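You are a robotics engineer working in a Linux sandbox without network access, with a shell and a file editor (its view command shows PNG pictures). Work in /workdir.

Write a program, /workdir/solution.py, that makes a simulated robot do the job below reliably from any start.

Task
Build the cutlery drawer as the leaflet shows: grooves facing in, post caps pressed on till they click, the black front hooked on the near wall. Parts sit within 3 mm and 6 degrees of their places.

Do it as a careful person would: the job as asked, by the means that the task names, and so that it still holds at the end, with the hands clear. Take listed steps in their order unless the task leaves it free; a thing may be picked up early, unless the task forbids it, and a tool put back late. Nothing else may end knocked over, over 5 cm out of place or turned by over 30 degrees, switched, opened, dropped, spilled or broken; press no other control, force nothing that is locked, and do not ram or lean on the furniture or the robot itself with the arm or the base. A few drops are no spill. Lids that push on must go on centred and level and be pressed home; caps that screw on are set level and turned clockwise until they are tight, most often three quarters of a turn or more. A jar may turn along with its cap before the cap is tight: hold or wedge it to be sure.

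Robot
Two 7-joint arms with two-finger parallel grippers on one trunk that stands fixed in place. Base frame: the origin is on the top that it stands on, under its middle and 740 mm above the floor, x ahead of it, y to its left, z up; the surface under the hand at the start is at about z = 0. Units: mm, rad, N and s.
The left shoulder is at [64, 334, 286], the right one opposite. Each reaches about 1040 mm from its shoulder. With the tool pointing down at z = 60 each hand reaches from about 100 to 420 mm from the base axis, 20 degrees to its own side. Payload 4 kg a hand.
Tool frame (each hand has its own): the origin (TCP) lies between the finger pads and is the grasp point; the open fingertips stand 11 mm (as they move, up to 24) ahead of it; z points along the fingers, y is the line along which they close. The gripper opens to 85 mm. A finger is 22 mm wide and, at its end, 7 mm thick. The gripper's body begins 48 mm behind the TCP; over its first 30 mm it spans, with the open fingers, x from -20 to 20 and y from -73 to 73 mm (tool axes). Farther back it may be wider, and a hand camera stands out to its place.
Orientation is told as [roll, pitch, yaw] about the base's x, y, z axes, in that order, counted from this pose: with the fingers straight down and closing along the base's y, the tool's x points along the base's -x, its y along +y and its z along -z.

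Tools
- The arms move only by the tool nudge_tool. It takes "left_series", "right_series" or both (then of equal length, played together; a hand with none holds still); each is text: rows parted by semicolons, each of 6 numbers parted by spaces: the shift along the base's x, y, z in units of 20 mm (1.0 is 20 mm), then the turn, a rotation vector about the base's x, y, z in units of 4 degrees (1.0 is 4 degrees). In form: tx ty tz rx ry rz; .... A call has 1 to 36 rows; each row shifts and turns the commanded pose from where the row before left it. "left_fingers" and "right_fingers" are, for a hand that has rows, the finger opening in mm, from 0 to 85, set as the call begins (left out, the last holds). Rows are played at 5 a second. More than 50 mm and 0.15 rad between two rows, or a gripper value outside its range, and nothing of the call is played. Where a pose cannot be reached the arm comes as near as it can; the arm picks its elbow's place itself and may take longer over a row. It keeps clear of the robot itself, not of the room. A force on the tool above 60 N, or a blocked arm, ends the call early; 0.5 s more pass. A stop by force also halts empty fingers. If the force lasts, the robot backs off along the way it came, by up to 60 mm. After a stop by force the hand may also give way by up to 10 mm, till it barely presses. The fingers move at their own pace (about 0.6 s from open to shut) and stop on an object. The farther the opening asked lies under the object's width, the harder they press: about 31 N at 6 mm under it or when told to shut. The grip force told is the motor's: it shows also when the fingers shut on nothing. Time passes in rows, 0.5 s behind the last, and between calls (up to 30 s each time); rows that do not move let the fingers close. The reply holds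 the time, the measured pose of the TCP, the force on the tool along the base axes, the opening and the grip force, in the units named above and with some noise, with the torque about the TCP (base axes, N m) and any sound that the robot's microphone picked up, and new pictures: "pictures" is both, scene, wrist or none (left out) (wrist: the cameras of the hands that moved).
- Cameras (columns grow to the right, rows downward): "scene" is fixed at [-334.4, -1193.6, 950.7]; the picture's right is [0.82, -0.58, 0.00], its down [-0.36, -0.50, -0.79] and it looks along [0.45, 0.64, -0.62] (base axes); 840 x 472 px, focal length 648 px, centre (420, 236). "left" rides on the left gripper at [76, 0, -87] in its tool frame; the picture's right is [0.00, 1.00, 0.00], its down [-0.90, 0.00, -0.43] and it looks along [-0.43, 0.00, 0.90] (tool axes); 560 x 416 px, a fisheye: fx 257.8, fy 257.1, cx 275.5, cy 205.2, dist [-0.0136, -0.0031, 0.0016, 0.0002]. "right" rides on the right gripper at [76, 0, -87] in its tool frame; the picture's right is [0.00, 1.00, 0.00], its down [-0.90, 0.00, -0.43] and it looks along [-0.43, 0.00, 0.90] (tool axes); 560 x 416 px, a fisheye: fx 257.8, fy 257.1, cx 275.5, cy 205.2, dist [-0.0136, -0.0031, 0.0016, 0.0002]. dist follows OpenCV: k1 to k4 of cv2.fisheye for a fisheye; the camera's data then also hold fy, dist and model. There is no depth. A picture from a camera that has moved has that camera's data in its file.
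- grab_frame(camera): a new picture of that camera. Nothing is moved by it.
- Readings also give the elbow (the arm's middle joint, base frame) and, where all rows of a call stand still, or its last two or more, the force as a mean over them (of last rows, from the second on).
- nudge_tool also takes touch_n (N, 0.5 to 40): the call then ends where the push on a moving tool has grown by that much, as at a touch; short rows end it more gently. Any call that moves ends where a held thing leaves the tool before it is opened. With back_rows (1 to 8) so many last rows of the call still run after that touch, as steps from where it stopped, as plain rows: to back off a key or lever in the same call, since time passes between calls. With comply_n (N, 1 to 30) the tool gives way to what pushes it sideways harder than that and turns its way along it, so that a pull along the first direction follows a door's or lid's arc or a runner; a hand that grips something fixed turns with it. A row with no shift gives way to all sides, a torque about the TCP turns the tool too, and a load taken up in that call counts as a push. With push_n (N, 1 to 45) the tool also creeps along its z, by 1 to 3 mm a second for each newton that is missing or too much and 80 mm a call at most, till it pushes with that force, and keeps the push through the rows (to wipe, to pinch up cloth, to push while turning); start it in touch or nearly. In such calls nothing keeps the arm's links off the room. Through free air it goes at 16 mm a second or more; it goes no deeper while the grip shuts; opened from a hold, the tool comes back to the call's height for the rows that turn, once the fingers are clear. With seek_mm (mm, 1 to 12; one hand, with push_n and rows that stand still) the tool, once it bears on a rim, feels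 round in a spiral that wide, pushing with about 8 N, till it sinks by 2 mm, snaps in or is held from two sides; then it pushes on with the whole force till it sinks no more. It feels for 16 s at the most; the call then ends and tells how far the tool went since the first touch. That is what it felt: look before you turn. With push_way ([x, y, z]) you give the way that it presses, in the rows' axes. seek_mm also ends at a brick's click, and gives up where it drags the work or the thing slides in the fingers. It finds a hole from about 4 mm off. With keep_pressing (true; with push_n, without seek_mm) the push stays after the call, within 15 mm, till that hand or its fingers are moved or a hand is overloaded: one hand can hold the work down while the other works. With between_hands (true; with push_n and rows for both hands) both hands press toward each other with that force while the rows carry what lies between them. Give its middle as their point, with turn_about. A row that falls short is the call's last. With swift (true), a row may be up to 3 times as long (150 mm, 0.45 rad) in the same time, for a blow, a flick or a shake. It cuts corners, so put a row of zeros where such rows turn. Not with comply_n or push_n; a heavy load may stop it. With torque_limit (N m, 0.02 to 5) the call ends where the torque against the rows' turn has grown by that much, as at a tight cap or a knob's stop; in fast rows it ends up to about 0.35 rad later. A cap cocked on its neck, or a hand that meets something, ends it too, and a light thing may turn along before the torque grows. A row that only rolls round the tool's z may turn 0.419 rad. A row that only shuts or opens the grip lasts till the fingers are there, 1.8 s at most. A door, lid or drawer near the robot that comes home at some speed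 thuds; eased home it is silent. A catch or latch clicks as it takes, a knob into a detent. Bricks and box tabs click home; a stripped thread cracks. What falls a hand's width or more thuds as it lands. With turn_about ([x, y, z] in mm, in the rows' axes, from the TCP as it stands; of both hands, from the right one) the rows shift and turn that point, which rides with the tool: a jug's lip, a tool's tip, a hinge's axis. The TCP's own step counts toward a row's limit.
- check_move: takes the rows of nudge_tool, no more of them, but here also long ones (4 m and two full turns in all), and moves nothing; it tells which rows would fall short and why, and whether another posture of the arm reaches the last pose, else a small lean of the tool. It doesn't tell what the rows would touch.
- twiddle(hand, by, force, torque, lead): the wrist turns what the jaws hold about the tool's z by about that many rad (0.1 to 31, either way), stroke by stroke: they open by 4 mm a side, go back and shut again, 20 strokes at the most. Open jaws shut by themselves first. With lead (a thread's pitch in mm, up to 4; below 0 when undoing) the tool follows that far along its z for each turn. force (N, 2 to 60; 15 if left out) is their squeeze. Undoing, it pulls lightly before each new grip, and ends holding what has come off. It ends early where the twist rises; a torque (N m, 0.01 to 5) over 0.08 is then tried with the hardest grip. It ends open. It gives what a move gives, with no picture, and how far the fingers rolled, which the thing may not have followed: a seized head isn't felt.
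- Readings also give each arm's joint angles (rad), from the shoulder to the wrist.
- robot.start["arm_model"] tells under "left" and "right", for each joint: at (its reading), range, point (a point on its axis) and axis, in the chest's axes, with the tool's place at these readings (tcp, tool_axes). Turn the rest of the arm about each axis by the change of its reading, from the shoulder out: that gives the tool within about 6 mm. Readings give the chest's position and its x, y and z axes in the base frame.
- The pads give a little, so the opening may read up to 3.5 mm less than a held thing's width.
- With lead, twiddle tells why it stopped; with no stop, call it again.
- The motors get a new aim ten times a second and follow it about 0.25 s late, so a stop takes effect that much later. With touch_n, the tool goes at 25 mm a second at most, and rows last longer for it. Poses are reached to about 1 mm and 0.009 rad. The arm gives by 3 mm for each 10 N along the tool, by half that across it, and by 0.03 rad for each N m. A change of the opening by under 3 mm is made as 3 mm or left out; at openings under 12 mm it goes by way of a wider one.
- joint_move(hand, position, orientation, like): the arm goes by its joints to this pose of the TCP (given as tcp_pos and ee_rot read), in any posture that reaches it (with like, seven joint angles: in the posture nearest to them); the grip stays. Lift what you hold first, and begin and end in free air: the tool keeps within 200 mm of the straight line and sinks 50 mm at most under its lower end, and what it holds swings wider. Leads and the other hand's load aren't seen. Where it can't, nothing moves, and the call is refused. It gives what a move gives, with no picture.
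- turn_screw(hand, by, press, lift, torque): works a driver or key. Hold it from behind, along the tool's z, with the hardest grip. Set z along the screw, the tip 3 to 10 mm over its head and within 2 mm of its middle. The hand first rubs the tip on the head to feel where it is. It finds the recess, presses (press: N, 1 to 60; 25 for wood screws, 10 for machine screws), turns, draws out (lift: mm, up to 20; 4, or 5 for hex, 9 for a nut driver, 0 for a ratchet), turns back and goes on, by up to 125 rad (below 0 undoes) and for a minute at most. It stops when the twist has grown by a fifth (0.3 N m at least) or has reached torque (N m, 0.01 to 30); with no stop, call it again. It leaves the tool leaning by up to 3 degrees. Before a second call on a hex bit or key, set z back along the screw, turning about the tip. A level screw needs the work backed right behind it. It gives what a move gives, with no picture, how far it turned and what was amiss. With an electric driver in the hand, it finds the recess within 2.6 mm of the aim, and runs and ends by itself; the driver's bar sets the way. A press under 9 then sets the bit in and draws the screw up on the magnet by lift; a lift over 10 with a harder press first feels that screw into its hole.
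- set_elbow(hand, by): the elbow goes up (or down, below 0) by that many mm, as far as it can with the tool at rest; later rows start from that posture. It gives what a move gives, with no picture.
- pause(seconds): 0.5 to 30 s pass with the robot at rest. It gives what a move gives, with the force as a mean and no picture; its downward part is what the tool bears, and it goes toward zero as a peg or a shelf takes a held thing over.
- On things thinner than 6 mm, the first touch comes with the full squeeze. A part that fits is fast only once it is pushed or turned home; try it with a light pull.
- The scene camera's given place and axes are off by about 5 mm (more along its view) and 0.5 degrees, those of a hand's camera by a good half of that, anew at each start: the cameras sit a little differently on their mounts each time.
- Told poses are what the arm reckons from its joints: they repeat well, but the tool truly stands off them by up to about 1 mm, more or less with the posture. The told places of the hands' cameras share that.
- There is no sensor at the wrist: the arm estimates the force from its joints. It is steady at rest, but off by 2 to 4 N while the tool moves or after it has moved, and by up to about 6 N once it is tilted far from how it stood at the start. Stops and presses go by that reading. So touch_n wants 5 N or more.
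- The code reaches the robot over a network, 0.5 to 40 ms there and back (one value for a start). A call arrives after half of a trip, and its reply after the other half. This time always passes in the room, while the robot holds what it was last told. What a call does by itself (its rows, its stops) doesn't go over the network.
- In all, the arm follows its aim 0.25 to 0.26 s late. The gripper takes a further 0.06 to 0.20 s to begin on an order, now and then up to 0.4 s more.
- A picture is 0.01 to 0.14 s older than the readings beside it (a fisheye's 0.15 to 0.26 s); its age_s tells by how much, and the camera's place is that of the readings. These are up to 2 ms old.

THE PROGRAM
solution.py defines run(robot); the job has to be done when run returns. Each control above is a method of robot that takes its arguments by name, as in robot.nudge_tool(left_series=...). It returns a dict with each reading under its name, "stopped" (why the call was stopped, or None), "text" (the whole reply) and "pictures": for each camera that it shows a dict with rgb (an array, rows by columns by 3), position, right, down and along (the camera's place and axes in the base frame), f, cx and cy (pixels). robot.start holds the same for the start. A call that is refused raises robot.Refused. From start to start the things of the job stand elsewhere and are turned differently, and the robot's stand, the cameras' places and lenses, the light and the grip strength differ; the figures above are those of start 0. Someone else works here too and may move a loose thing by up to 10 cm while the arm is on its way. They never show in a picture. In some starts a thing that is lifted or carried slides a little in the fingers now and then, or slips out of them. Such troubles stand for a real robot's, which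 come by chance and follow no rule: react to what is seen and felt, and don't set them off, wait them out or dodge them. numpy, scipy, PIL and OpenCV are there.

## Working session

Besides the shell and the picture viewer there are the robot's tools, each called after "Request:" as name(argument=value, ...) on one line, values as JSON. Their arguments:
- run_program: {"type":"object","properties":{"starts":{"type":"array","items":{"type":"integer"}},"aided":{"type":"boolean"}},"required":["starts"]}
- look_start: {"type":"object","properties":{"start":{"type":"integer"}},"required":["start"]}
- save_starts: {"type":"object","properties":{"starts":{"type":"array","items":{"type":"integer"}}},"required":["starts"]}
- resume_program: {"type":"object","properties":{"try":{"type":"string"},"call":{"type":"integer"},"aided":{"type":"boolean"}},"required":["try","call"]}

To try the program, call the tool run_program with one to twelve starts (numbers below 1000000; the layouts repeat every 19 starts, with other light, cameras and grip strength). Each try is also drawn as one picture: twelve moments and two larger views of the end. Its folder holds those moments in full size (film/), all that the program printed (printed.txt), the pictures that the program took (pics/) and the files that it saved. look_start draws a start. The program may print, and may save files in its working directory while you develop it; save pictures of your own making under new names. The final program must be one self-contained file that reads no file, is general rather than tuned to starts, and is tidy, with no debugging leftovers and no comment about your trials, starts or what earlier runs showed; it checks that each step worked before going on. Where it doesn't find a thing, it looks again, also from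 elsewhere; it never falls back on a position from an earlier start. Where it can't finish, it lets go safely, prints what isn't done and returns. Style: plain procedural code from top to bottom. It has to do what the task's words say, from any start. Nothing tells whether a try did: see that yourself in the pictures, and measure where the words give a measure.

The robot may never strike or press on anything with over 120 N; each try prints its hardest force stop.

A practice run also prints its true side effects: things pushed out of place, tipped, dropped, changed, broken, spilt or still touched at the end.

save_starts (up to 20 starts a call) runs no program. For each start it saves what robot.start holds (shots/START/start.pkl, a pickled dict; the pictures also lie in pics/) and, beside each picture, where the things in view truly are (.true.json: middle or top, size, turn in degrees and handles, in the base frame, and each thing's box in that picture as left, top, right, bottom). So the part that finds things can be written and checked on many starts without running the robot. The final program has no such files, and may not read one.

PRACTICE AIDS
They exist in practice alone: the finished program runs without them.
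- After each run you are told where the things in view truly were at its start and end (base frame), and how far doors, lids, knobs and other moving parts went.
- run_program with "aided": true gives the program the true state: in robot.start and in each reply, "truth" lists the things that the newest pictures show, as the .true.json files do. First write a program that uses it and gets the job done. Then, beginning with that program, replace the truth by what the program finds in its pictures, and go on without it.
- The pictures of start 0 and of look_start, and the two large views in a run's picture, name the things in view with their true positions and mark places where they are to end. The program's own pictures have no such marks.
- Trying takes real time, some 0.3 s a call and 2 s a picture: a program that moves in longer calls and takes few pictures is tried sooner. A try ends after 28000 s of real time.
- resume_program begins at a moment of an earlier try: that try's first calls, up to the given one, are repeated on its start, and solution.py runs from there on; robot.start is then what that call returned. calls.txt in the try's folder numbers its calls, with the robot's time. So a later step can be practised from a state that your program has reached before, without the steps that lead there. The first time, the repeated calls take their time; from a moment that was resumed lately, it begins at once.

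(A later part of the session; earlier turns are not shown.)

```bash
cd /workdir; cat src/30_search.py
```

```text
# ---------------------------------------------------------------- finding things in pictures

def level_grid(origin, counts, step):
    """Points on the level plane around the origin; rows run along its x."""
    x, y = np.meshgrid(*[(np.arange(n) - (n - 1) / 2) * step for n in counts], indexing="ij")
    return apply(origin, np.stack([x, y, 0 * x], -1))


def spot_drawer(view):
    """The score and pose of the best white plate of the drawer's size with darker bench all round."""
    white = view.rgb.min(2) / np.percentile(view.rgb.min(2), 97)
    best = (-1.0, None)
    for yaw in np.arange(-42, 43, 3) * DEG:
        points = level_grid(pose(*view.tool[:2, 3], FLOOR, rz=yaw), (150, 220), 4.0)
        shown = visible(view, points.reshape(-1, 3)).reshape(150, 220)
        plan = np.where(shown, np.minimum(sample(white, project(view, points)), 0.8), 0.4)
        sides = [np.roll(strip, side * (half - 1), axis) - np.roll(strip, side * (half + 2), axis)
                 for axis, half, strip in ((0, 25, cv2.blur(plan, (51, 3))), (1, 35, cv2.blur(plan, (3, 31))))
                 for side in (-1, 1)]
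        score = np.min(sides, 0) + np.mean(sides, 0)
        peak = np.unravel_index(score.argmax(), score.shape)
        if score[peak] > best[0]:
            best = score[peak], pose(*points[peak][:2], rz=yaw)
    return best


def plan_of(colour, views, points):
    """How much the points have this colour, judged most by the views from straight above."""
    total, weights = 0.4e-6, 1e-6  # what no view shows stays undecided
    for view in views:
        ray = view.camera[:3, 3] - points
        distance = np.linalg.norm(ray, axis=-1)
        weight = (ray[..., 2] / distance) ** 4 * (200 / distance) ** 2
        weight[weight < 0.004] = 0
        weight[weight > 0] *= visible(view, points[weight > 0])
        total, weights = total + weight * sample(likeness(view, colour), project(view, points)), weights + weight
    return (total / weights).astype(np.float32)


def top_pattern(form, yaw, step):
    """Weights that sum a plan over the form's top face, less its border and what is beyond a board's ends."""
    length, width = form.size[:2] / 2
    count = int((length + 26) / step) * 2 + 1
    x, y, _ = np.abs(level_grid(pose(rz=-yaw), (count, count), step)).transpose(2, 0, 1)
    outside = np.hypot(x, y) - length if form is CAP else np.maximum(x - length, y - width)
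    if form is BIN:
        outside = np.abs(outside + 1.5) - 1.5
    areas = [(1, np.clip(0.5 - outside / step, 0, 1)), (-1, (outside > 2) & (outside < 7))]
    if length > 5 * width:
        areas.append((-0.8, (np.abs(x - length - 14) < 10) & (y < width)))
    return sum(weight * area / area.sum() for weight, area in areas)


def spot(form, views, origin, extent, step=2.0):
    """What looks like the form in an area around the origin, each with its score."""
    points = level_grid(at_height(origin, form.size[2] + 2), [int(e / step) for e in extent], step)
    plan = plan_of(form.colour, views, points)
    yaws = [0.0] if form is CAP else np.linspace(0, np.pi, 2 * int(form.size[0] / 4), endpoint=False)
    best, best_yaw = np.full(plan.shape, -1.0), np.zeros(plan.shape)
    for yaw in yaws:
        score = cv2.filter2D(plan, -1, top_pattern(form, yaw, step), borderType=cv2.BORDER_CONSTANT)
        best_yaw[score > best] = yaw
        best = np.maximum(best, score)
    peaks = (best >= cv2.dilate(best, np.ones((9, 9)))) & (best > 0.22)
    return [Part(form, pose(*point[:2], 2, rz=heading(origin) + yaw), score)
            for score, point, yaw in zip(best[peaks], points[peaks], best_yaw[peaks])]


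def leaflet_edge(views):
    """For places along the drawer's y, how far behind its middle the white of the leaflets begins."""
    points = level_grid(at_height(cell.drawer @ pose(165), 0), (20, 330), 4.0)
    white = cv2.blur(plan_of("white", views, points), (9, 1)) > 0.35
    first = np.where(white.any(0), white.argmax(0), len(white))
    return apply(np.linalg.inv(cell.drawer), points[0])[:, 1], minimum_filter1d(125 + 4 * first, 41)


def assembly(drawer):
    """The bottom and all that is built on it, as shapes and poses."""
    return [(BOTTOM, drawer)] + [(form, drawer @ local) for form, local in cell.built]


def scenery(but=None):
    return (assembly(cell.drawer) + [(RAILS[slot.form], slot.at) for slot in cell.slots]
            + [(part.form, part.at) for part in cell.loose + cell.astray if part is not but])


def footing(part):
    """The height at which a part stands: in a rack's slot or on the bench."""
    in_slot = any((np.abs(between(slot.at, part.at)[:2, 3]) < (90, 8)).all() for slot in cell.slots)
    return RACK if part.form in RAILS and (in_slot or not cell.slots) else 0.0


def overlaps(part, form, at):
    """Whether the part, seen from above, covers some of another thing."""
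    length, width = part.form.size[:2] / 2
    points = apply(between(at, part.at), box_points([(-length, length, -width, width, 0, 0)], 4))
    return (np.abs(points[:, :2]) < form.size[:2] / 2 - 3 * (form is CAP)).all(1).any()


def free_seats(form):
    taken = [seat[:3, 3] for other, seat in cell.built if other is form]
    return [seat for seat in SEATS[form] if not any(np.allclose(seat[:3, 3], place) for place in taken)]


def in_stock(form):
    return [part for part in cell.loose if part.form is form]


def take_stock(views, origin, extent):
    """Adds the likeliest loose parts in an area to the stock, as many of each form as are missing."""
    wanted = [form for form in FORMS for _ in free_seats(form)[len(in_stock(form)):]]
    finds = [part for form in FORMS if form in wanted for part in spot(form, views, origin, extent)]
    for part in sorted(finds, key=lambda part: -part.score):
        taken = [(BOTTOM, cell.drawer)] + [(other.form, other.at) for other in cell.loose]
        ours = inside(WORKPLACE, between(cell.drawer, part.at)[None, :3, 3], 70)[0]
        if ours and part.form in wanted and not any(overlaps(part, *other) for other in taken):
            wanted.remove(part.form)
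            cell.loose.append(part)
            measure(part, sorted(views, key=lambda view: np.linalg.norm(view.camera[:3, 3] - part.at[:3, 3]))[:2])


def outline_found(form, edges, found):
    """How well the outline of the form's top was found, 0 to 1."""
    top = edges[:, 0, 2] > form.size[2] - 0.1
    ends = top & (np.abs(edges[:, 0, 0]) > form.size[0] / 2 - 0.6)
    shares = [found[part].sum() / (part.sum() + 1) for part in (top, top if form is CAP else ends)]
    return np.sqrt(shares[0] * shares[1])


def faces_right(form, at, views):
    """Whether a wall's dark grooves or the front's grey hooks show on its +y side rather than on the other."""
    marks = [(x + dx, 3.2, 60) for x in form.cuts for dx in (-1.5, 0, 1.5)]
    if form is FRONT:
        marks = box_points([(x - 7, x + 7, 15, 25, 68, 68) for x in (-105, 105)], 4)
    evidence = 0.0
    for view in views:
        points = np.array([apply(at, marks), apply(at @ HALF_TURN, marks)])
        shown = visible(view, points[0]) & visible(view, points[1])
        image = likeness(view, "grey") if form is FRONT else -np.log(view.rgb[..., 1] + 5)
        this, other = sample(image, project(view, points))
        evidence += ((this - other) * shown).mean()
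    return evidence > 0


def measure(part, views):
    """Fits a standing part to the views and finds which way it faces. Returns how well it fits."""
    form, others, fits = part.form, scenery(part), []
    sided = form is FRONT or bool(form.cuts)
    for turn in (0, np.pi) if sided else (0,):
        start = at_height(part.at, footing(part)) @ pose(rz=turn)
        values, edges, found = settle(
            lambda v: [(view, form, start @ pose(*v[:3], rz=v[3]), others) for view in views],
            np.zeros(4), (5, 5, 0.2, 0 if form is CAP else 0.06), (8, 5, 3, 3) if form is BIN else (8, 5, 3, 2, 2))
        at, quality = start @ pose(*values[:3], rz=values[3]), outline_found(form, edges, found)
        fits.append(((sided and faces_right(form, at, views)) + quality + found.sum() / (len(found) + 1), quality, at))
    _, quality, part.at = max(fits, key=lambda fit: fit[0])
    return quality


def find_near(part, view):
    """Finds a part again in a close view. Returns whether it is there."""
    others = [(other.form, other.at) for other in cell.loose if other is not part] + [(BOTTOM, cell.drawer)]
    finds = [find for find in spot(part.form, [view], part.at, part.form.size[:2] + 200)
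             if not any(overlaps(find, *other) for other in others)]
    before = part.at
    for find in sorted(finds, key=lambda find: np.linalg.norm(find.at[:2, 3] - before[:2, 3]) / 300 - find.score)[:3]:
        part.at = find.at
        quality = measure(part, [view])
        trace("near", find.score, quality)
        if quality > 0.5:
            return True
    part.at = before
    return False
```

```bash
cd /workdir; cat src/40_arms.py src/70_run.py
```

```text
# ---------------------------------------------------------------- what the arms can reach

UPPER_ARM, FOREARM, WRIST = 421.0, 314.0, 309.0
CAMERA = np.array([76.0, 0.0, -87.0])  # in the tool's frame
HIGH = 330.0  # a height of the TCP that clears all that stands on the bench


def posture(hand, tool):
    """Elbow, wrist, the wrist's bend and the last joint's angle, with the elbow up."""
    shoulder, along = cell.shoulder[hand], tool[:3, 2]
    wrist = tool[:3, 3] - WRIST * along
    span = np.linalg.norm(wrist - shoulder)
    out = (wrist - shoulder) / span
    cosine = np.clip((UPPER_ARM ** 2 + span ** 2 - FOREARM ** 2) / (2 * UPPER_ARM * span), -1, 1)
    elbow = shoulder + UPPER_ARM * (out * cosine + unit((0, 0, 1) - out * out[2]) * np.sqrt(1 - cosine ** 2))
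    forearm = unit(wrist - elbow) @ tool[:3, :3]
    return elbow, wrist, np.arccos(forearm[2]), np.arctan2(forearm[1], forearm[0])


def box_points(boxes, spacing):
    grids = [np.meshgrid(*[np.linspace(box[k], box[k + 1], int((box[k + 1] - box[k]) / spacing) + 2)
                           for k in (0, 2, 4)]) for box in boxes]
    return np.concatenate([np.stack(grid, -1).reshape(-1, 3) for grid in grids])


def hand_points(width):
    """Points of the fingers and their links, in slices, and of the gripper, its camera and the wrist."""
    lead, half, elbows = finger_lead(width), width / 2, 62 + width / 10
    slices = [(11, half + 7, lead), (11, half + 8, lead - 12), (12, half + 11, lead - 24), (14, half + 15, lead - 36),
              (20, half + 33, lead - 46), (20, elbows, -58 - width / 3), (20, elbows, -95)]
    finger = np.unique(box_points([(-x, x, half, y, z, z) for x, y, z in slices], 8), axis=0)
    body = box_points([(-20, 20, -25, 25, -60, -48), (-36, 36, -36, 36, -300, -70), (55, 98, -22, 22, -125, -76),
                       (40, 82, -45, 45, -200, -155)], 24)
    return np.concatenate([finger, finger * (1, -1, 1), body])


def strain(hand, tool, points):
    """0 for an easy pose, more towards the arm's limits, and infinite where the arm cannot
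    take it or would bring the points (in the tool's frame) near the robot or the leaflets."""
    elbow, wrist, bend, twist = posture(hand, tool)
    span = np.linalg.norm(wrist - cell.shoulder[hand])
    beyond = -np.sign(cell.shoulder[hand][1]) * tool[1, 3]  # how far it is on the other arm's side
    if not (252 < span < 727 and 0.25 < bend < 1.9 and beyond < 470):
        return np.inf
    points = apply(tool, points)
    from_mast = np.linalg.norm(np.linspace(elbow, wrist, 6)[:, :2], axis=1).min()
    for other, shoulder in cell.shoulder.items():
        room = np.where(points[:, 2] < 120, 54, 66 if other == hand else 80)
        if (np.linalg.norm(points[:, :2] - shoulder[:2], axis=1) < room).any():
            return np.inf
    if (np.linalg.norm(points[:, :2], axis=1) < 55).any() or from_mast < 100:
        return np.inf  # the mast between the arms
    if cell.drawer is not None:
        local = apply(np.linalg.inv(cell.drawer), points)
        room = np.interp(local[:, 1], *cell.leaflets) + np.minimum(0.45 * local[:, 2], 60)
        if ((local[:, 2] < 285) & (local[:, 0] > room)).any():
            return np.inf  # the leaflets that stand behind the drawer
    costs = (285 - span) / 30, (span - 600) / 100, (abs(twist) - 2.3) * 3, (160 - from_mast) / 25, (beyond - 300) / 100
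    return np.maximum(costs, 0).sum()


def apart(tree, points, gap):
    return tree is None or np.isinf(tree.query(points, distance_upper_bound=gap)[0]).all()


def easy(hand, tool, points):
    """The strain of a pose to stop at: the last joint must be off its stop there."""
    return strain(hand, tool, points) if abs(posture(hand, tool)[3]) < 2.8 else np.inf


def yaw_and_lean(tool):
    """Splits the tool's orientation into a turn about the vertical and a lean from it."""
    x, y, z, w = Rotation.from_matrix(tool[:3, :3] @ DOWN[:3, :3]).as_quat()
    yaw = 2 * np.arctan2(z, w)
    return yaw, unpose(pose(rz=-yaw) @ tool @ DOWN)[3:]


def leg(start, end, turns):
    """Poses on the straight way to the end, one for each row, with so many extra full turns."""
    (yaw, lean), (end_yaw, end_lean) = yaw_and_lean(start), yaw_and_lean(end)
    turn = wrap(end_yaw - yaw) + 2 * np.pi * turns
    shift = end[:3, 3] - start[:3, 3]
    rows = int(max(np.linalg.norm(shift) / 42, np.hypot(turn, np.linalg.norm(end_lean - lean)) / 0.13)) + 1
    return [pose(*(start[:3, 3] + t * shift), rz=yaw + t * turn) @ pose(0, 0, 0, *(lean + t * (end_lean - lean))) @ DOWN
            for t in np.arange(1, rows + 1) / rows]


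def occupied(hand, fingers=None):
    """Points of the hand, opened as it is or wider, and of its load."""
    points = hand_points(max(opening(hand), fingers or 0))[::3]
    if cell.load and cell.load.hand == hand:
        points = np.concatenate([points, apply(cell.load.held, box_points(cell.load.form.boxes, 30))])
    return points


def route(hand, stops, points, beside):
    """A way through the stops that keeps clear, also of the points beside, and keeps the last joint in range, or None."""
    way = [cell.aim[hand]]
    joint = cell.reading[hand + "_joint angles"][6] * cell.twist_sign[hand]
    for stop in stops:
        if stop is not stops[-1] and min(np.abs(stop - other).max() for other in (way[-1], stops[-1])) < 1e-6:
            continue
        for turns in (0, 1, -1):
            poses = leg(way[-1], stop, turns)
            twists = np.unwrap([posture(hand, p)[3] for p in [way[-1]] + poses])
            twists += 2 * np.pi * np.round((joint - twists[0]) / (2 * np.pi))
            if np.abs(twists[1:]).max() < max(2.95, abs(twists[0]) + 0.02):
                break
        else:
            return None
        if stop is not stops[0] and not all(np.isfinite(strain(hand, p, points)) and apart(beside, apply(p, points), 25)
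                                            for p in poses[:-1]):
            return None
        way, joint = way + poses, twists[-1]
    return way[1:]


# ---------------------------------------------------------------- moving

def measured(hand):
    tool = pose(*cell.reading[hand + "_tcp_pos"])
    tool[:3, :3] = Rotation.from_euler("xyz", cell.reading[hand + "_ee_rot"]).as_matrix() @ np.diag([-1, 1, -1])
    return tool


def opening(hand):
    return cell.reading[hand + "_width"]


def force(hand):
    return np.array(cell.reading[hand + "_ft_force"])


def command(control, **arguments):
    """Calls one of the robot's controls and notes its readings."""
    try:
        reply = getattr(cell.robot, control)(**arguments)
    except cell.robot.Refused as refusal:
        raise Trouble("a move was refused (%s)" % refusal) from None
    cell.reading.update({key: value for key, value in reply.items() if key != "pictures"})
    return reply


def play(hand, poses, fingers=None, **options):
    """Moves the hand's aim through the poses. Returns why it was stopped, or None."""
    if fingers is not None:
        options[hand + "_fingers"] = float(fingers)
    poses = steps(cell.aim[hand], poses[0], 48) + list(poses[1:])
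    for first in range(0, len(poses), 36):
        way = [cell.aim[hand]] + poses[first:first + 36]
        rows = [np.r_[(b[:3, 3] - a[:3, 3]) / 20, unpose(b @ np.linalg.inv(a))[3:] / (4 * DEG)]
                for a, b in zip(way, way[1:])]
        options[hand + "_series"] = "; ".join(" ".join("%.5f" % value for value in row) for row in rows)
        stopped = command("nudge_tool", **options)["stopped"]
        cell.aim[hand] = way[-1]
        if stopped:
            cell.aim[hand] = measured(hand)
            return stopped
    return None


def anchor(hand):
    """In free air: brings the reckoned aim to within the arm's smallest step of where the hand is."""
    tool, limit = measured(hand), np.repeat([0.35, 0.003], 3)
    cell.aim[hand] = tool @ pose(*np.clip(unpose(between(tool, cell.aim[hand])), -limit, limit))


def steps(start, end, length):
    """Poses on a short straight way, so many mm apart."""
    change = unpose(between(start, end))
    count = int(max(np.linalg.norm(change[:3]) / length, np.linalg.norm(change[3:]) / 0.14)) + 1
    return [start @ pose(*(change * k / count)) for k in range(1, count + 1)]


def glide(hand, tool, length=25.0, fingers=None, **options):
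    return play(hand, steps(cell.aim[hand], tool, length), fingers, **options)


def park_pose(hand):
    side = np.sign(cell.shoulder[hand][1])
    return pose(*(cell.shoulder[hand][:2] + (290, 290 * side)), HIGH, rz=side) @ DOWN


def detours(hand, tool, points):
    """Stops on the way to a pose: up, across and down; first straight and low, then round and high."""
    here, base = cell.aim[hand], cell.shoulder[hand][:2]
    level = 108 - min(apply(p, points)[:, 2].min() - p[2, 3] for p in (here, tool))
    outward = unit((here[:2, 3] + tool[:2, 3]) / 2 - base)
    hubs = [] if cell.drawer is None else [cell.drawer[:2, 3]]
    for height in (level, level + 70, max(HIGH, level + 205)):
        start, end = (at_height(p, max(p[2, 3], height)) for p in (here, tool))
        for hub in [None] + hubs + [base + 330 * outward, base + 480 * outward]:
            yield [start] + ([] if hub is None else [pose(*(hub - p[:2, 3])) @ p for p in (start, end)]) + [end, tool]
    chance = np.random.default_rng(0)
    for _ in range(300):
        start, end = (at_height(p, max(p[2, 3], level)) for p in (here, tool))
        hubs = [pose(*(p[:2, 3] + chance.normal(0, 130, 2)), level + chance.uniform(0, 220),
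                     rz=heading(p) + chance.normal(0, 0.8)) @ DOWN for p in (here, tool)]
        if all(np.isfinite(strain(hand, hub, points)) for hub in hubs):
            yield [start] + hubs + [end, tool]


def raise_elbow(hand):
    """Brings the elbow back up where it has sunk to one side."""
    sunk = posture(hand, measured(hand))[0] - cell.reading[hand + "_elbow"]
    if np.linalg.norm(sunk) > 60 and sunk[2] > 8:
        trace("elbow", np.round(sunk))
        with suppress(Trouble):
            command("set_elbow", hand=hand, by=300)
        anchor(hand)


def wound_up(hand):
    """Whether the upper arm or the forearm has rolled over, so that the elbow cannot stay up."""
    return np.abs(cell.reading[hand + "_joint angles"])[[2, 4]].max() > 2.0


def travel(hand, tool, fingers=None, alone=True, unwind=True):
    """Takes the hand through free air to a pose. If it is to be alone, the other hand is parked first."""
    other = HANDS[hand == "left"]
    if alone and not cell.parked[other]:
        park(other, alone=False)
    if unwind and wound_up(hand):
        park(hand, alone)
    beside = None if alone else cKDTree(apply(measured(other), occupied(other)))
    points = occupied(hand, fingers)
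    way = next(filter(None, (route(hand, stops, points, beside) for stops in detours(hand, tool, points))), None)
    if way is None:
        raise Trouble("the %s hand finds no clear way" % hand)
    cell.parked[hand] = False
    for stretch in np.array_split(way, len(way) // 11 + 1):
        raise_elbow(hand)
        stopped = play(hand, stretch, fingers)
        miss = unpose(between(stretch[-1], measured(hand)))
        if stopped:
            break
    anchor(hand)
    if stopped or np.linalg.norm(miss[:3]) > 5 or np.linalg.norm(miss[3:]) > 0.04:
        raise Trouble("the %s hand did not get there (%s)" % (hand, stopped or "it fell short"))


def park(hand, alone=True):
    """Takes the hand out to its side. An arm that has wound itself up is put straight there."""
    travel(hand, park_pose(hand), alone=alone, unwind=False)
    cell.parked[hand] = True
    if wound_up(hand):
        tool, reading = measured(hand), cell.reading
        bearing = np.arctan2(*(tool[:3, 3] - cell.shoulder[hand])[1::-1])
        like = [bearing * cell.swing_sign[hand], 0.25, 0, 1.3, 0, 1.6, posture(hand, tool)[3] * cell.twist_sign[hand]]
        trace("unwind", reading[hand + "_joint angles"], np.round(like, 2))
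        with suppress(Trouble):
            command("joint_move", hand=hand, position=reading[hand + "_tcp_pos"], orientation=reading[hand + "_ee_rot"],
                    like=[float(angle) for angle in like])
        trace("unwound", reading[hand + "_joint angles"], reading["text"][:300])
        cell.aim[hand] = measured(hand)


def look(hand):
    """A picture from the hand's camera, with the hand at rest."""
    reply = command("nudge_tool", **{hand + "_series": "0 0 0 0 0 0"}, pictures="wrist")
    return make_view(hand, reply["pictures"][hand], measured(hand), opening(hand))


def wake(robot):
    """Takes in the robot's state and lifts both hands clear."""
    model = robot.start["arm_model"]
    cell.robot, cell.reading, cell.drawer, cell.leaflets = robot, dict(robot.start), None, ([0], [125])
    cell.built, cell.loose, cell.slots, cell.shunned, cell.searched = [], [], [], [], []
    cell.astray = []  # parts that may have fallen, as they were last known; without a score, only roughly
    cell.white, cell.load = {}, None
    chest = np.array(robot.start["chest position"])
    cell.shoulder = {h: chest + (*model[h]["point"][0][:2], model[h]["point"][1][2]) for h in HANDS}
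    cell.swing_sign = {h: np.sign(model[h]["axis"][0][2]) for h in HANDS}
    cell.twist_sign = {h: -np.sign(np.dot(model[h]["axis"][6], model[h]["tool_axes"][2])) for h in HANDS}
    cell.mount = {h: np.eye(4) for h in HANDS}
    cell.drawer_for = {}  # the drawer's pose as each arm reckons it
    cell.aim = {h: measured(h) for h in HANDS}
    cell.parked = {h: True for h in HANDS}
    for hand in HANDS:
        glide(hand, at_height(cell.aim[hand], max(HIGH, cell.aim[hand][2, 3])))


# ---------------------------------------------------------------- the whole job

def free_hands():
    """Puts back what is held, or notes where it was lost, and lifts both hands clear."""
    load = cell.load
    if load and holds(load):
        put_back(load)
    elif load:
        cell.astray.append(Part(load.form, measured(load.hand) @ load.held))
        trace("LOST", np.round(middle_of(cell.astray[-1])))
        let_go(load)
    for hand in HANDS:
        if measured(hand)[2, 3] < 130:
            glide(hand, at_height(measured(hand), 130), 12)
            anchor(hand)


def recover(form, trouble, attempt):
    """After a step that did not work out: frees the hands, and finds and stands up what has gone astray."""
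    free_hands()
    if isinstance(trouble, Lost):
        maps = colour_maps(form, search_bench(attempt))
        find = likely_poses(form, maps, cell.drawer[:3, 3] - (100, 0, 0), (250, 600), cell.searched)[0]
        if find.score > 0.42 or len(in_stock(form)) < len(free_seats(form)):
            cell.astray.append(find)
            cell.searched.append(middle_of(find))
    for _ in range(8):
        if cell.astray:
            retrieve()
    if cell.astray:
        raise Trouble("the %s cannot be stood up" % cell.astray[-1].form.name)


def fit_part(form):
    """Fits one part of this form, trying again where a step fails."""
    trouble, count = None, len(free_seats(form))
    for attempt in range(12):
        try:
            recover(form, trouble, attempt)
            if len(free_seats(form)) < count:  # it was found in its seat
                return
            load = approach(form)
            pick_up(load)
            goal = take_aim(load)
            if not (press_on(load, goal) if form is CAP else lower(load, goal, 1 + 0.15 * min(attempt, 4))):
                raise Trouble("the %s does not go into its place" % form.name)
            let_go(load, 0, 40)
            if not seated(load.hand, form, load.seat):
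                cell.astray.append(Part(form, goal, 1.0))
                raise Trouble("the %s is not seen in its place" % form.name)
            cell.built.append((form, load.seat))
            return
        except Trouble as error:
            trace("TROUBLE", error)
            trouble = error
    raise trouble


def run(robot):
    wake(robot)
    try:
        survey()
        for form in SEATS:
            while free_seats(form):
                fit_part(form)
    except Trouble as trouble:
        print("Not done:", trouble)
        print("Not built in:", ", ".join(form.name for form in SEATS for _ in free_seats(form)))
    for step in [free_hands] + [lambda hand=hand: park(hand) for hand in HANDS]:
        try:
            step()
        except Trouble as trouble:
            print("Not done:", trouble)
```

```bash
cd /workdir; cat src/50_steps.py
```

```text
# ---------------------------------------------------------------- getting to know the bench

def viewpoint(hand, point, height, yaws):
    """The easiest pose that has the hand's camera over the point, or as near to that as the arm can."""
    points, outward = hand_points(85), unit(point[:2] - cell.shoulder[hand][:2])
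    for shift in (0, 30, -30, 60, -60, 100, -100, 150, -150, 200, -200):
        tools = [pose(*(point[:2] + shift * outward), height, rz=yaw) @ pose(-25) @ DOWN for yaw in yaws]
        costs = [easy(hand, tool, points) + 0.1 * abs(wrap(heading(tool) - heading(cell.aim[hand]))) for tool in tools]
        if np.isfinite(min(costs)):
            return tools[int(np.argmin(costs))]
    raise Trouble("the %s hand cannot look there" % hand)


def nearest_hand(point):
    return min(HANDS, key=lambda hand: np.linalg.norm(point[:2] - cell.shoulder[hand][:2]))


def look_over(hand, point, height, yaws=np.arange(8) * np.pi / 4):
    travel(hand, viewpoint(hand, point, height, yaws), fingers=85)
    return look(hand)


def find_drawer():
    """Finds the drawer's bottom from high up and returns the views taken."""
    views = []
    for x, y in ((365, 250), (365, 480), (520, 200)):
        for hand in HANDS[::-1]:
            cell.parked = dict.fromkeys(HANDS, True)
            views.append(look_over(hand, np.array([x, y * np.sign(cell.shoulder[hand][1])]), 400, [0]))
        cell.parked = dict.fromkeys(HANDS, False)
        score, drawer = max((spot_drawer(view) for view in views[-2:]), key=lambda find: find[0])
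        if score > 0.55:
            cell.drawer = drawer
            return views
    raise Trouble("the drawer's bottom was not found")


def calibrate(hand, views):
    """Finds how the hand's camera truly sits, and its white, from views of the drawer's bottom."""
    def arrange(values):
        for view in views:
            view.camera = view.told @ pose(*values[:6])
        return [(view, BOTTOM, cell.drawer @ pose(*values[6:9], rz=values[9]), ()) for view in near]

    near = [view for view in views if np.linalg.norm(view.tool[:2, 3] - cell.drawer[:2, 3]) < 600]
    values, _, found = settle(arrange, np.zeros(10), (3, 3, 4, 0.007, 0.007, 0.007, 8, 8, 1, 0.05), (8, 5, 3, 2, 1.5))
    if found.mean() < 0.5:
        raise Trouble("the %s camera does not make out the drawer's bottom" % hand)
    cell.mount[hand], cell.drawer = pose(*values[:6]), arrange(values)[0][2]
    cell.drawer_for[hand] = cell.drawer
    plate = apply(cell.drawer, box_points([(-70, 70, -110, 110, FLOOR, FLOOR)], 10))
    cell.white[hand] = np.median([np.median(sample(view.rgb, project(view, plate[visible(view, plate)])), 0)
                                  for view in near if visible(view, plate).sum() > 100], 0)


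def bench_spots(hand, shift=(0, 0, 0)):
    """The places round the drawer, on this hand's side, where parts are looked for."""
    spots = [(0, -440, 0), (-110, -290, 0), (-180, -80, 0), (-180, 90, 0), (-90, 325, 0), (50, 325, 0)]
    return [point for point in apply(cell.drawer, np.add(spots, shift)) if nearest_hand(point) == hand]


def survey():
    """Looks over the drawer and round it with both hands, and takes stock of the loose parts."""
    views = find_drawer()
    for hand in HANDS[::-1]:
        spots, middle = bench_spots(hand), cell.drawer[:3, 3]
        views += [look_over(hand, point, 240, [0]) for point in spots if point[1] < middle[1]]
        for yaw, height in ((np.pi / 2, 215), (0, 130), (-np.pi / 2, 215)):
            views.append(look_over(hand, middle, height, [heading(cell.drawer) + yaw]))
        views += [look_over(hand, point, 240, [0]) for point in spots if point[1] >= middle[1]]
        calibrate(hand, [view for view in views if view.hand == hand])
    cell.leaflets = leaflet_edge(views)
    take_stock(views, cell.drawer @ pose(-100, -40), (620, 1300))
    cell.slots = [part for part in cell.loose if part.form in RAILS]


def look_about(stands):
    """The views from those of the (hand, point, height, yaws) that can be reached."""
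    views = []
    for stand in stands:
        with suppress(Trouble):
            views.append(look_over(*stand))
    if not views:
        raise Trouble("no hand gets to a place to look from")
    return views


def search_near(centre):
    """Looks round a place from two sides, and takes stock there anew."""
    views = look_about([(nearest_hand(centre), centre + shift, 230) for shift in ((0, 45, 0), (0, -45, 0))])
    cell.loose = [part for part in cell.loose if np.linalg.norm(part.at[:2, 3] - centre[:2]) > 110]
    take_stock(views, pose(*centre[:2]), (560, 560))


def search_bench(attempt):
    """Looks over the whole bench again, from other places at each attempt. Returns the views."""
    shift = apply(pose(rz=2.1 * attempt), (0, 70, 0))
    stands = [(hand, point, 290) for hand in HANDS[::-1] for point in bench_spots(hand, shift)]
    views = look_about(stands + [(nearest_hand(cell.drawer[:3, 3]), cell.drawer[:3, 3] + shift / 2, 250)])
    cell.loose = []
    take_stock(views, cell.drawer @ pose(-100, -40), (620, 1300))
    return views


# ---------------------------------------------------------------- choosing a grip

def handling(depth, spare, offsets, tilt, turns, rims):
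    return SimpleNamespace(depth=depth, spare=spare, offsets=offsets, tilt=tilt, turns=turns, rims=rims)


# For each form: how far down the fingertips take it and how much wider they open; where along it they may
# take it (towards the camera, best first) and at what tilt the camera has its ends or grooves in view;
# in how many turns it fits its seat; and how far above its seat it has something to enter.
HANDLING = {
    LONG_WALL: handling(26, 18, (0, 12, -12), 0, 1, (60,)),
    SHORT_WALL: handling(24, 18, (-6, -14, 8), 0, 1, (60,)),
    LONG_DIVIDER: handling(24, 20, (0, 12, -12), 0, 2, (60,)),
    CROSS_DIVIDER: handling(22, 20, (17, -17), 9, 2, (60, 21)),
    BIN: handling(12, 16, (0, 15, -15), 0, 2, (60, 42)),
    CAP: handling(12, 16, (0,), 0, 12, ()),
    FRONT: handling(12, 20, (0, 15, -15, 30, -30), 0, 1, (14,))}
TILTS = (0, 5, -5, 9, -9, 16, -16, 24, -24, 32, -32, 40, -40, 47, -47)


def grips(form):
    """Tool poses in the part's frame, each with a cost and the width that is gripped."""
    way = HANDLING[form]
    places = [(1.2 * np.sqrt(rank), pose(offset), form.size[1]) for rank, offset in enumerate(way.offsets)]
    if form is BIN:  # or by one of its walls
        places += [(4, pose(*side * np.array(wall[:2]), rz=wall[2]), 2.2)
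                   for wall in ((38.4, 0, np.pi / 2), (0, 26.4, 0)) for side in (-1, 1)]
    turns = np.arange(0, 360, 15 if form is CAP else 180) * DEG
    for (cost, place, width), turn, tilt in itertools.product(places, turns, TILTS):
        height = form.size[2] - way.depth + 11 * abs(np.sin(tilt * DEG))
        tips = pose(rz=turn) @ place @ pose(z=height, ry=tilt * DEG)
        yield cost + abs(tilt - way.tilt) / 8, tips @ DOWN @ pose(z=-finger_lead(width)), width


def lookout(part, grip):
    """The pose over a grip from which the camera has the part in view; of a board, the top face alone."""
    form, above = part.form, raised(grip, 65 + part.form.size[0] / 6)
    eye, limit = apply(above, CAMERA)[0], form.size[0] / 2 - 14
    return part.at @ pose((np.clip(eye, -limit, limit) - eye) * (form in BOARDS)) @ above


def bumps(tool, points, things):
    """Whether the points of a hand that comes straight down to this pose meet one of the things."""
    points = apply(tool, points)
    points = points[points[:, 2] < 110]
    return any(inside(form.bulk - (0, 0, 0, 0, 100, 0), apply(np.linalg.inv(at), points), (2.5, 2.5, 1.5)).any()
               for form, at in things if np.linalg.norm(at[:2, 3] - tool[:2, 3]) < 330)


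def alike(first, second):
    change = unpose(between(first, second))
    return np.linalg.norm(change[:3]) < 15 and np.linalg.norm(change[3:]) < 0.2


def workable(plan):
    """Whether the hand has reach and room for a plan, both at the part and at the seat."""
    part = plan.part
    points = hand_points(plan.wide)
    take, put = part.at @ plan.grip, cell.drawer @ plan.seat @ plan.grip
    stops = [raised(tool, up) for tool in (take, put) for up in (0, 25, 85)] + [lookout(part, plan.grip)]
    return (all(np.isfinite(easy(plan.hand, tool, points)) for tool in stops)
            and not bumps(take, points, scenery()) and not bumps(put, points, scenery(part)))


def plan_grip(part, seat):
    """The hand, the grip and the turn of the seat that are easiest both at the part and at the seat, or None."""
    form, way, plans = part.form, HANDLING[part.form], []
    seats = [seat @ pose(rz=2 * np.pi * k / way.turns) for k in range(way.turns)]
    hull = hand_points(form.size[1] + way.spare)[::11]
    for hand, (cost, grip, width) in itertools.product(HANDS, grips(form)):
        take = part.at @ grip
        cost += easy(hand, take, hull) + 0.3 * cell.parked[hand] + 0.1 * abs(wrap(heading(take) - heading(cell.aim[hand])))
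        if not np.isfinite(cost):
            continue
        cost -= 1.5 * alike(cell.aim[hand], lookout(part, grip))
        cost += 3 * sum(np.linalg.norm(tool[:3, 3] - take[:3, 3]) < 10 and abs(tool[:3, 1] @ take[:3, 1]) > 0.92
                        for tool in cell.shunned)
        for turned in seats:
            put = cell.drawer @ turned @ grip
            twist = abs(posture(hand, put)[3] - posture(hand, take)[3])
            plans.append(SimpleNamespace(cost=cost + easy(hand, put, hull) + 0.08 * twist, part=part, form=form,
                                         hand=hand, grip=grip, width=width, wide=width + way.spare, seat=turned))
    return next((plan for plan in sorted(plans, key=lambda plan: plan.cost) if plan.cost < np.inf and workable(plan)), None)


def next_plan(form):
    """Shares the parts of this form out among their free seats, and returns the plan for the first."""
    plans = [[plan_grip(part, seat) for part in in_stock(form)] for seat in free_seats(form)]
    pairs = linear_sum_assignment(np.array([[plan.cost if plan else 1e3 for plan in row] for row in plans]))
    chosen = [plans[seat][part] for seat, part in zip(*pairs) if plans[seat][part]]
    if not chosen:
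        raise Lost("no %s was found that a hand can take to its place" % form.name)
    return chosen[0]


# ---------------------------------------------------------------- picking up and putting back

def approach(form):
    """Goes to a part of this form and measures it from close by. Returns the plan for it."""
    plan = next_plan(form)
    for _ in range(6):
        part, hand, above = plan.part, plan.hand, lookout(plan.part, plan.grip)
        cell.shunned.append(part.at @ plan.grip)  # till the hand has got there
        travel(hand, above, fingers=max(45, plan.wide))
        cell.shunned.pop()
        if not find_near(part, look(hand)):
            search_near(part.at[:3, 3])
            plan = next_plan(form)
            continue
        trace("pre", form.name, hand, np.round(unpose(part.at), 2), np.round(unpose(between(DOWN, plan.grip)), 2), plan.width)
        plan = plan_grip(part, plan.seat) or next_plan(form)
        if plan.hand == hand and alike(above, lookout(plan.part, plan.grip)):
            return plan
    raise Lost("the %s is not clearly seen" % form.name)


def write_off(part):
    """Takes a part out of the stock, to be looked for where it was."""
    cell.loose.remove(part)
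    cell.astray.append(Part(part.form, part.at))


def close_on(load):
    """Shuts the fingers on a part. Its plan becomes the load, and tells how the part is held."""
    hand = load.hand
    play(hand, [cell.aim[hand]] * 3, max(0, load.width - 8))
    miss = unpose(between(load.part.at @ load.grip, measured(hand))) * (1, 0, 1, 0, 1, 0)  # the jaws centre it sideways
    load.held = np.linalg.inv(load.grip @ pose(*miss))
    load.origin, load.sag, cell.load = measured(hand) @ load.held, 0.0, load
    cell.loose, cell.astray = ([part for part in parts if part is not load.part] for parts in (cell.loose, cell.astray))


def pick_up(load):
    """Takes a standing part as planned and lifts it."""
    hand, tool = load.hand, load.part.at @ load.grip
    play(hand, steps(cell.aim[hand], raised(tool, 60), 25), load.wide)
    stopped = glide(hand, raised(tool, HANDLING[load.form].depth + 4), 25)
    anchor(hand)
    if stopped or glide(hand, tool, 5, touch_n=7):
        cell.shunned.append(tool)
        write_off(load.part)
        raise Trouble("the fingers met something on their way to the %s" % load.form.name)
    close_on(load)
    carry(load, steps(tool, raised(tool, 20), 7) + steps(raised(tool, 20), raised(tool, 100), 27))


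def holds(load):
    return abs(opening(load.hand) - load.width) < min(3.6, 0.6 * load.width)


def carry(load, poses, **options):
    """Moves the hand that has a load, and checks that it still has it."""
    stopped = play(load.hand, poses, **options)
    if not holds(load):
        raise Trouble("the %s is not in the fingers" % load.form.name)
    return stopped


def tool_for(load, at):
    return at @ np.linalg.inv(load.held)


def transport(load, at):
    """Takes the load through free air to a pose."""
    travel(load.hand, tool_for(load, at))
    if not holds(load):
        raise Trouble("the %s is not in the fingers" % load.form.name)


def bring(load, at, length=5.0, **options):
    return carry(load, steps(cell.aim[load.hand], tool_for(load, at), length), **options)


def height_over(load, goal):
    return (measured(load.hand) @ load.held)[2, 3] - goal[2, 3]


def wiggle(load, start, drop, size):
    """Lets the load feel its way down by so much, swaying along, across and about the vertical."""
    poses = []
    for k in range(1, 49):
        fade, down = size * min(1, k / 3, (48 - k) / 6), np.interp(k, (0, 39, 48), (0, 0.6 * drop, drop))
        along, across, turn = fade * np.sin(k * np.array([0.7, 0.93, 0.52])) * (2.0, 1.4, 0.7)
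        poses.append(tool_for(load, raised(start, -down) @ pose(along, across, rz=turn / max(80, load.form.size[0] / 2))))
    carry(load, poses)


def toe_in(load, rim, size):
    """Lets a board feel its way into its two slots, one end after the other. Each end goes in
    drawn back from its slot's bottom, since an end that catches only turns the board in the fingers."""
    side, poses = np.sign(apply(np.linalg.inv(load.held), (10, 0, 0))[0]), []
    for k in range(69):
        first = np.interp(k, (0, 32, 68), (2.5 + load.sag, -7.5, -10))
        second = np.interp(k, (0, 32, 68), (12 + load.sag, 4.5, -10))
        along = np.interp(k, (30, 34, 62, 68), (-1.3, 1.2, 1.2, 0))
        across = 2.2 * size * min(1, k / 2, (68 - k) / 6) * np.sin(0.85 * k)
        lean = side * (second - first) / load.form.size[0]
        poses.append(tool_for(load, rim @ pose(side * along, across, (first + second) / 2, ry=lean)))
    carry(load, poses)


def lower(load, goal, size):
    """Lowers the load into its seat, feeling its way at each rim. Returns whether it got down."""
    hand, rims = load.hand, HANDLING[load.form].rims
    for rim in rims:
        slots = load.form in BOARDS and rim == rims[0]
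        start = raised(goal, rim + (7 if slots else 2.5) + load.sag)
        if bring(load, start, touch_n=12):
            trace("lowered", rim, height_over(load, goal), True)
            return False
        anchor(hand)
        free = force(hand)
        if slots:
            toe_in(load, raised(goal, rim), size)
        else:
            wiggle(load, start, 12 + load.sag, size)
        push = (force(hand) - free)[:2]
        trace("pushed", np.round(push, 1), height_over(load, goal) - rim)
        goal = pose(*np.clip(0.3 * push, -1.5, 1.5) * (np.abs(push) > 2)) @ goal
    touch_down(load, goal)
    trace("lowered", 0, height_over(load, goal), False)
    return height_over(load, goal) < 7


def touch_down(load, goal):
    """Lowers the load till it rests on something, at the latest a little under its goal."""
    if not bring(load, raised(goal, min(2.5 + load.sag, height_over(load, goal))), touch_n=12):
        bring(load, raised(goal, -5), 2, touch_n=10)


def let_go(load, back=45, up=0):
    """Opens the fingers and draws the hand away, back along its axis or up."""
    hand, tool = load.hand, measured(load.hand)
    play(hand, [tool] * 3, load.wide)
    if cell.load is load:
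        cell.load = None
    glide(hand, raised(backed(tool, back), up), 14)
    anchor(hand)


def set_down(load, at):
    """Stands the load in a rack or on the bench, and lets go of it."""
    transport(load, raised(at, 125))
    bring(load, raised(at, 50), 25)
    if abs(at[2, 3] - RACK) < 2 and lean_of(at) < 5 * DEG:
        bring(load, raised(at, RAIL - RACK + 3), touch_n=10)
        wiggle(load, raised(at, height_over(load, at) + 1), 10, 1.2)
    touch_down(load, at)
    trace("set down", height_over(load, at))
    let_go(load)


def put_back(load):
    """Puts the load back where it was taken from, which sets it straight again."""
    at = cell.aim[load.hand] @ load.held
    if at[2, 3] < RIM + 15 and bring(load, at_height(at, RIM + 15), touch_n=8):
        bring(load, at, touch_n=8)
        let_go(load, 0, 40)
        cell.astray.append(Part(load.form, at, 1.0))
        raise Trouble("the %s is stuck" % load.form.name)
    set_down(load, load.origin)
    if hasattr(load, "seat"):
        cell.loose.append(load.part)
    else:
        cell.astray.append(Part(load.form, load.origin, 1.0))


# ---------------------------------------------------------------- measuring over the drawer

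def sight_drawer(view, others):
    """The drawer's pose as this view sees it, and where the built boards stand within their play."""
    def placed(values):
        drawer, shifts = cell.drawer_for[view.hand] @ pose(*values[:6]), values[6:].reshape(-1, 2)
        return [(BOTTOM, drawer)] + [(form, drawer @ seat @ pose(*shift)) for (form, seat), shift in zip(cell.built, shifts)]

    def arrange(values):
        things = placed(values)
        return [(view, form, at, [other for other in things + others if other[1] is not at])
                for form, at in things if form in BOARDS + [BOTTOM]]

    spread = [0.8, 0.8, 0.15, 0.0004, 0.0004, 0.003]
    spread += [slack * (form in BOARDS) for form, _ in cell.built for slack in (0.8, 0.4)]
    values, _, found = settle(arrange, np.zeros(len(spread)), spread, (8, 5, 3, 2, 1.5))
    trace("drawer", np.round(values[:3], 1), np.round(values[3:6] / DEG, 2), len(found), round(found.mean(), 2), np.round(values[6:14], 1))
    if found.mean() < 0.4:
        raise Trouble("the drawer is not clearly seen")
    return placed(values)


def first_step(view, at, edges, reach):
    """How far along a board's x from the points of one of its cross edges it first ends, within a reach."""
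    middle, outward = edges[:, 0].mean(0), (edges[0, 2] + edges[0, 3]) * (1, 1, 0)
    points = middle + np.outer((-0.8, -0.4, 0, 0.4, 0.8), (0, 1, 0))
    scale = np.linalg.norm(np.diff(project(view, apply(at, [points[0], points[0] + outward])), axis=0))
    pixels = int(min(30, reach * scale))
    shifts = np.arange(-4 * pixels, 4 * pixels + 1) / 4 / scale
    colours = sample(view.rgb, project(view, apply(at, points[:, None] + shifts[:, None] * outward)))
    if middle[2] == 0:  # an end face has shadows on it, but is warmer than what lies beyond its foot
        warmth = np.log(colours.mean(0) / cell.white[view.hand] + 0.05) @ (1, 0, -1)
        return shifts[gaussian_filter1d(warmth, 4, order=1).argmin()] * outward[0]
    contrast = colour_steps(colours.mean(0)[None])[1][0]
    capped = np.minimum(contrast, 2.5)
    peaks = (contrast[12:-1] >= contrast[11:-2]) & (contrast[12:-1] > contrast[13:])
    merit = peaks * (capped[12:-1] - np.maximum.accumulate(capped)[:-13])
    best = 12 + merit.argmax()
    best += contrast[best:best + 14].argmax() if contrast[best:best + 14].max() > 3 * contrast[best] else 0
    return shifts[best] * outward[0]


def upper_edges(form, depth):
    """The edges of the form's faces that look up, down to this depth under its top."""
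    edges = form.edges
    return edges[(edges[:, 2:, 2] > 0).any(1) & (edges[:, 0, 2] >= form.size[2] - depth)]


def cross_edges(load):
    """The edges across a held board's outline: the one under the camera and the one behind the fingers."""
    edges = upper_edges(load.form, 0)
    edges = edges[edges[:, 1, 1] != 0]
    eye, grip = apply(np.linalg.inv(load.held), [CAMERA, (0, 0, 0)])[:, 0]
    x, faces_eye = edges[:, 0, 0], (edges[:, 2, 0] + edges[:, 3, 0]) * (eye - edges[:, 0, 0]) > 0
    behind = (grip - x) * np.sign(eye - grip)
    costs = np.abs(x - eye) + 20 * faces_eye, np.where(faces_eye | (behind < 40), np.inf, behind)
    edges[faces_eye & (np.abs(x) == load.form.size[0] / 2), 0, 2] = 0  # an end face in view ends at its foot
    return [edges[x == x[cost.argmin()]] for cost in costs]


def fit_in_hand(load, view, edges, spread, reaches):
    """How far the load lies from where it is reckoned, in the tool's axes, going by these of its edges."""
    form = replace(load.form, edges=edges)
    values, _, found = settle(lambda v: [(view, form, view.tool @ pose(*v) @ load.held, ())], np.zeros(6), spread, reaches)
    trace("held", np.round(values[:3], 2), np.round(values[3:] / DEG, 2), len(found), round(found.mean(), 2))
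    return pose(*values)


def sight_load(load, view):
    """Measures where the load sits in the fingers, taking it to be level and at its height."""
    form, edges = load.form, upper_edges(load.form, 13)
    if form in BOARDS:
        sides = (edges[:, 1, 0] != 0) & (np.abs(edges[:, 0, 1]) == form.size[1] / 2)
        load.held = fit_in_hand(load, view, edges[sides], (0, 1, 0, 0, 0, 0.008), (6, 4, 3, 2)) @ load.held
        shift = first_step(view, view.tool @ load.held, cross_edges(load)[0], 4.5)
        trace("shift", shift * np.sign(load.held[0, 0]))
        load.held = load.held @ pose(shift)
    else:
        load.held = fit_in_hand(load, view, edges, (2, 1, 0, 0, 0, 0.008), (12, 8, 4, 2)) @ load.held


def sag(load, view):
    """How much lower than reckoned a held board's top lies behind the fingers."""
    at, edges = view.tool @ load.held, cross_edges(load)[1]
    ray = apply(np.linalg.inv(at), view.camera[:3, 3]) - edges[0, 0]
    shift = first_step(view, at, edges, 100)
    return shift * ray[2] / (ray[0] - shift)


# ---------------------------------------------------------------- fitting a part

def line_up(load, things):
    """The load's seat; for a divider, moved so that its ends are over the grooves as the walls now stand."""
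    drawer = things[0][1]
    if load.form.colour != "brown":
        return drawer @ load.seat
    walls = [(seat, at) for (form, seat), (_, at) in zip(cell.built, things[1:]) if form.cuts]
    ends = []
    for end in apply(load.seat, np.outer((-0.5, 0.5), load.form.size * (1, 0, 0))):
        seat, at = min(walls, key=lambda wall: abs(apply(np.linalg.inv(wall[0]), end)[1]))
        ends.append(apply(at @ np.linalg.inv(seat), end))
    along = ends[1] - ends[0]
    return pose(*np.mean(ends, 0), rz=np.arctan2(along[1], along[0]))


def take_aim(load):
    """Takes the load over its seat and measures both in one picture. Returns the pose it is to get to."""
    form, held = load.form, load.held
    hover = at_height(cell.drawer_for[load.hand] @ load.seat, 95 if form in BOARDS else 102)
    hover = hover @ pose(0, -3.5 * (form is FRONT))  # clear of the posts
    transport(load, hover)
    for aside in (0, 16, -16):  # against another background, if it seems to have slid
        if aside:
            bring(load, hover @ pose(0, aside, 10), 12)
        view, load.held = look(load.hand), held
        sight_load(load, view)
        low = abs(sag(load, view)) if form in BOARDS else 0.0
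        trace("sag", low)
        if low < 4.5:
            break
    else:
        load.held = held
        raise Trouble("the %s has slid in the fingers" % form.name)
    load.sag, goal = max(0.0, low - 1), line_up(load, sight_drawer(view, [(form, view.tool @ load.held)]))
    if aside:
        bring(load, hover, 12)
    return goal


def press_on(load, goal):
    """Finds the peg with the cap and presses the cap on. Returns whether it clicked."""
    hand = load.hand
    bring(load, raised(goal, 13), touch_n=10)
    anchor(hand)
    bring(load, raised(goal, 8.5), 2, touch_n=7)
    play(hand, [cell.aim[hand]] * 5, push_n=36, seek_mm=5, push_way=[0, 0, -1])
    cell.aim[hand] = measured(hand)
    trace("pressed", height_over(load, goal), np.round(between(goal, measured(hand) @ load.held)[:2, 3], 1))
    return "snap" in cell.reading["text"] or "click" in cell.reading["text"]


def seen_seated(view, form, seat):
    things = sight_drawer(view, [(form, cell.drawer @ seat)])
    values, _, found = settle(lambda v: [(view, form, things[0][1] @ seat @ pose(*v), things)],
                              np.zeros(6), (1, 0.7, 3, 0.003, 0.02 * (form is not CAP), 0.005), (6, 4, 3, 2, 2))
    trace("built", np.round(values[:3], 1), np.round(values[3:] / DEG, 2), len(found), round(found.mean(), 2))
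    return found.mean() > 0.4 and values[2] + abs(values[4]) * form.size[0] / 2 < 5


def seated(hand, form, seat):
    """Looks at a fitted part from one side of it, or from both. Returns whether it is in its seat."""
    inward = seat[:3, 1] * (-np.sign(seat[:3, 3] @ seat[:3, 1]) or 1.0)
    for aside in (70, -45, 30):
        point = apply(cell.drawer, seat[:3, 3] + aside * inward)
        with suppress(Trouble):
            if seen_seated(look_over(hand, point, 200, heading(cell.aim[hand]) + np.arange(8) * np.pi / 4), form, seat):
                return True
    return False
```

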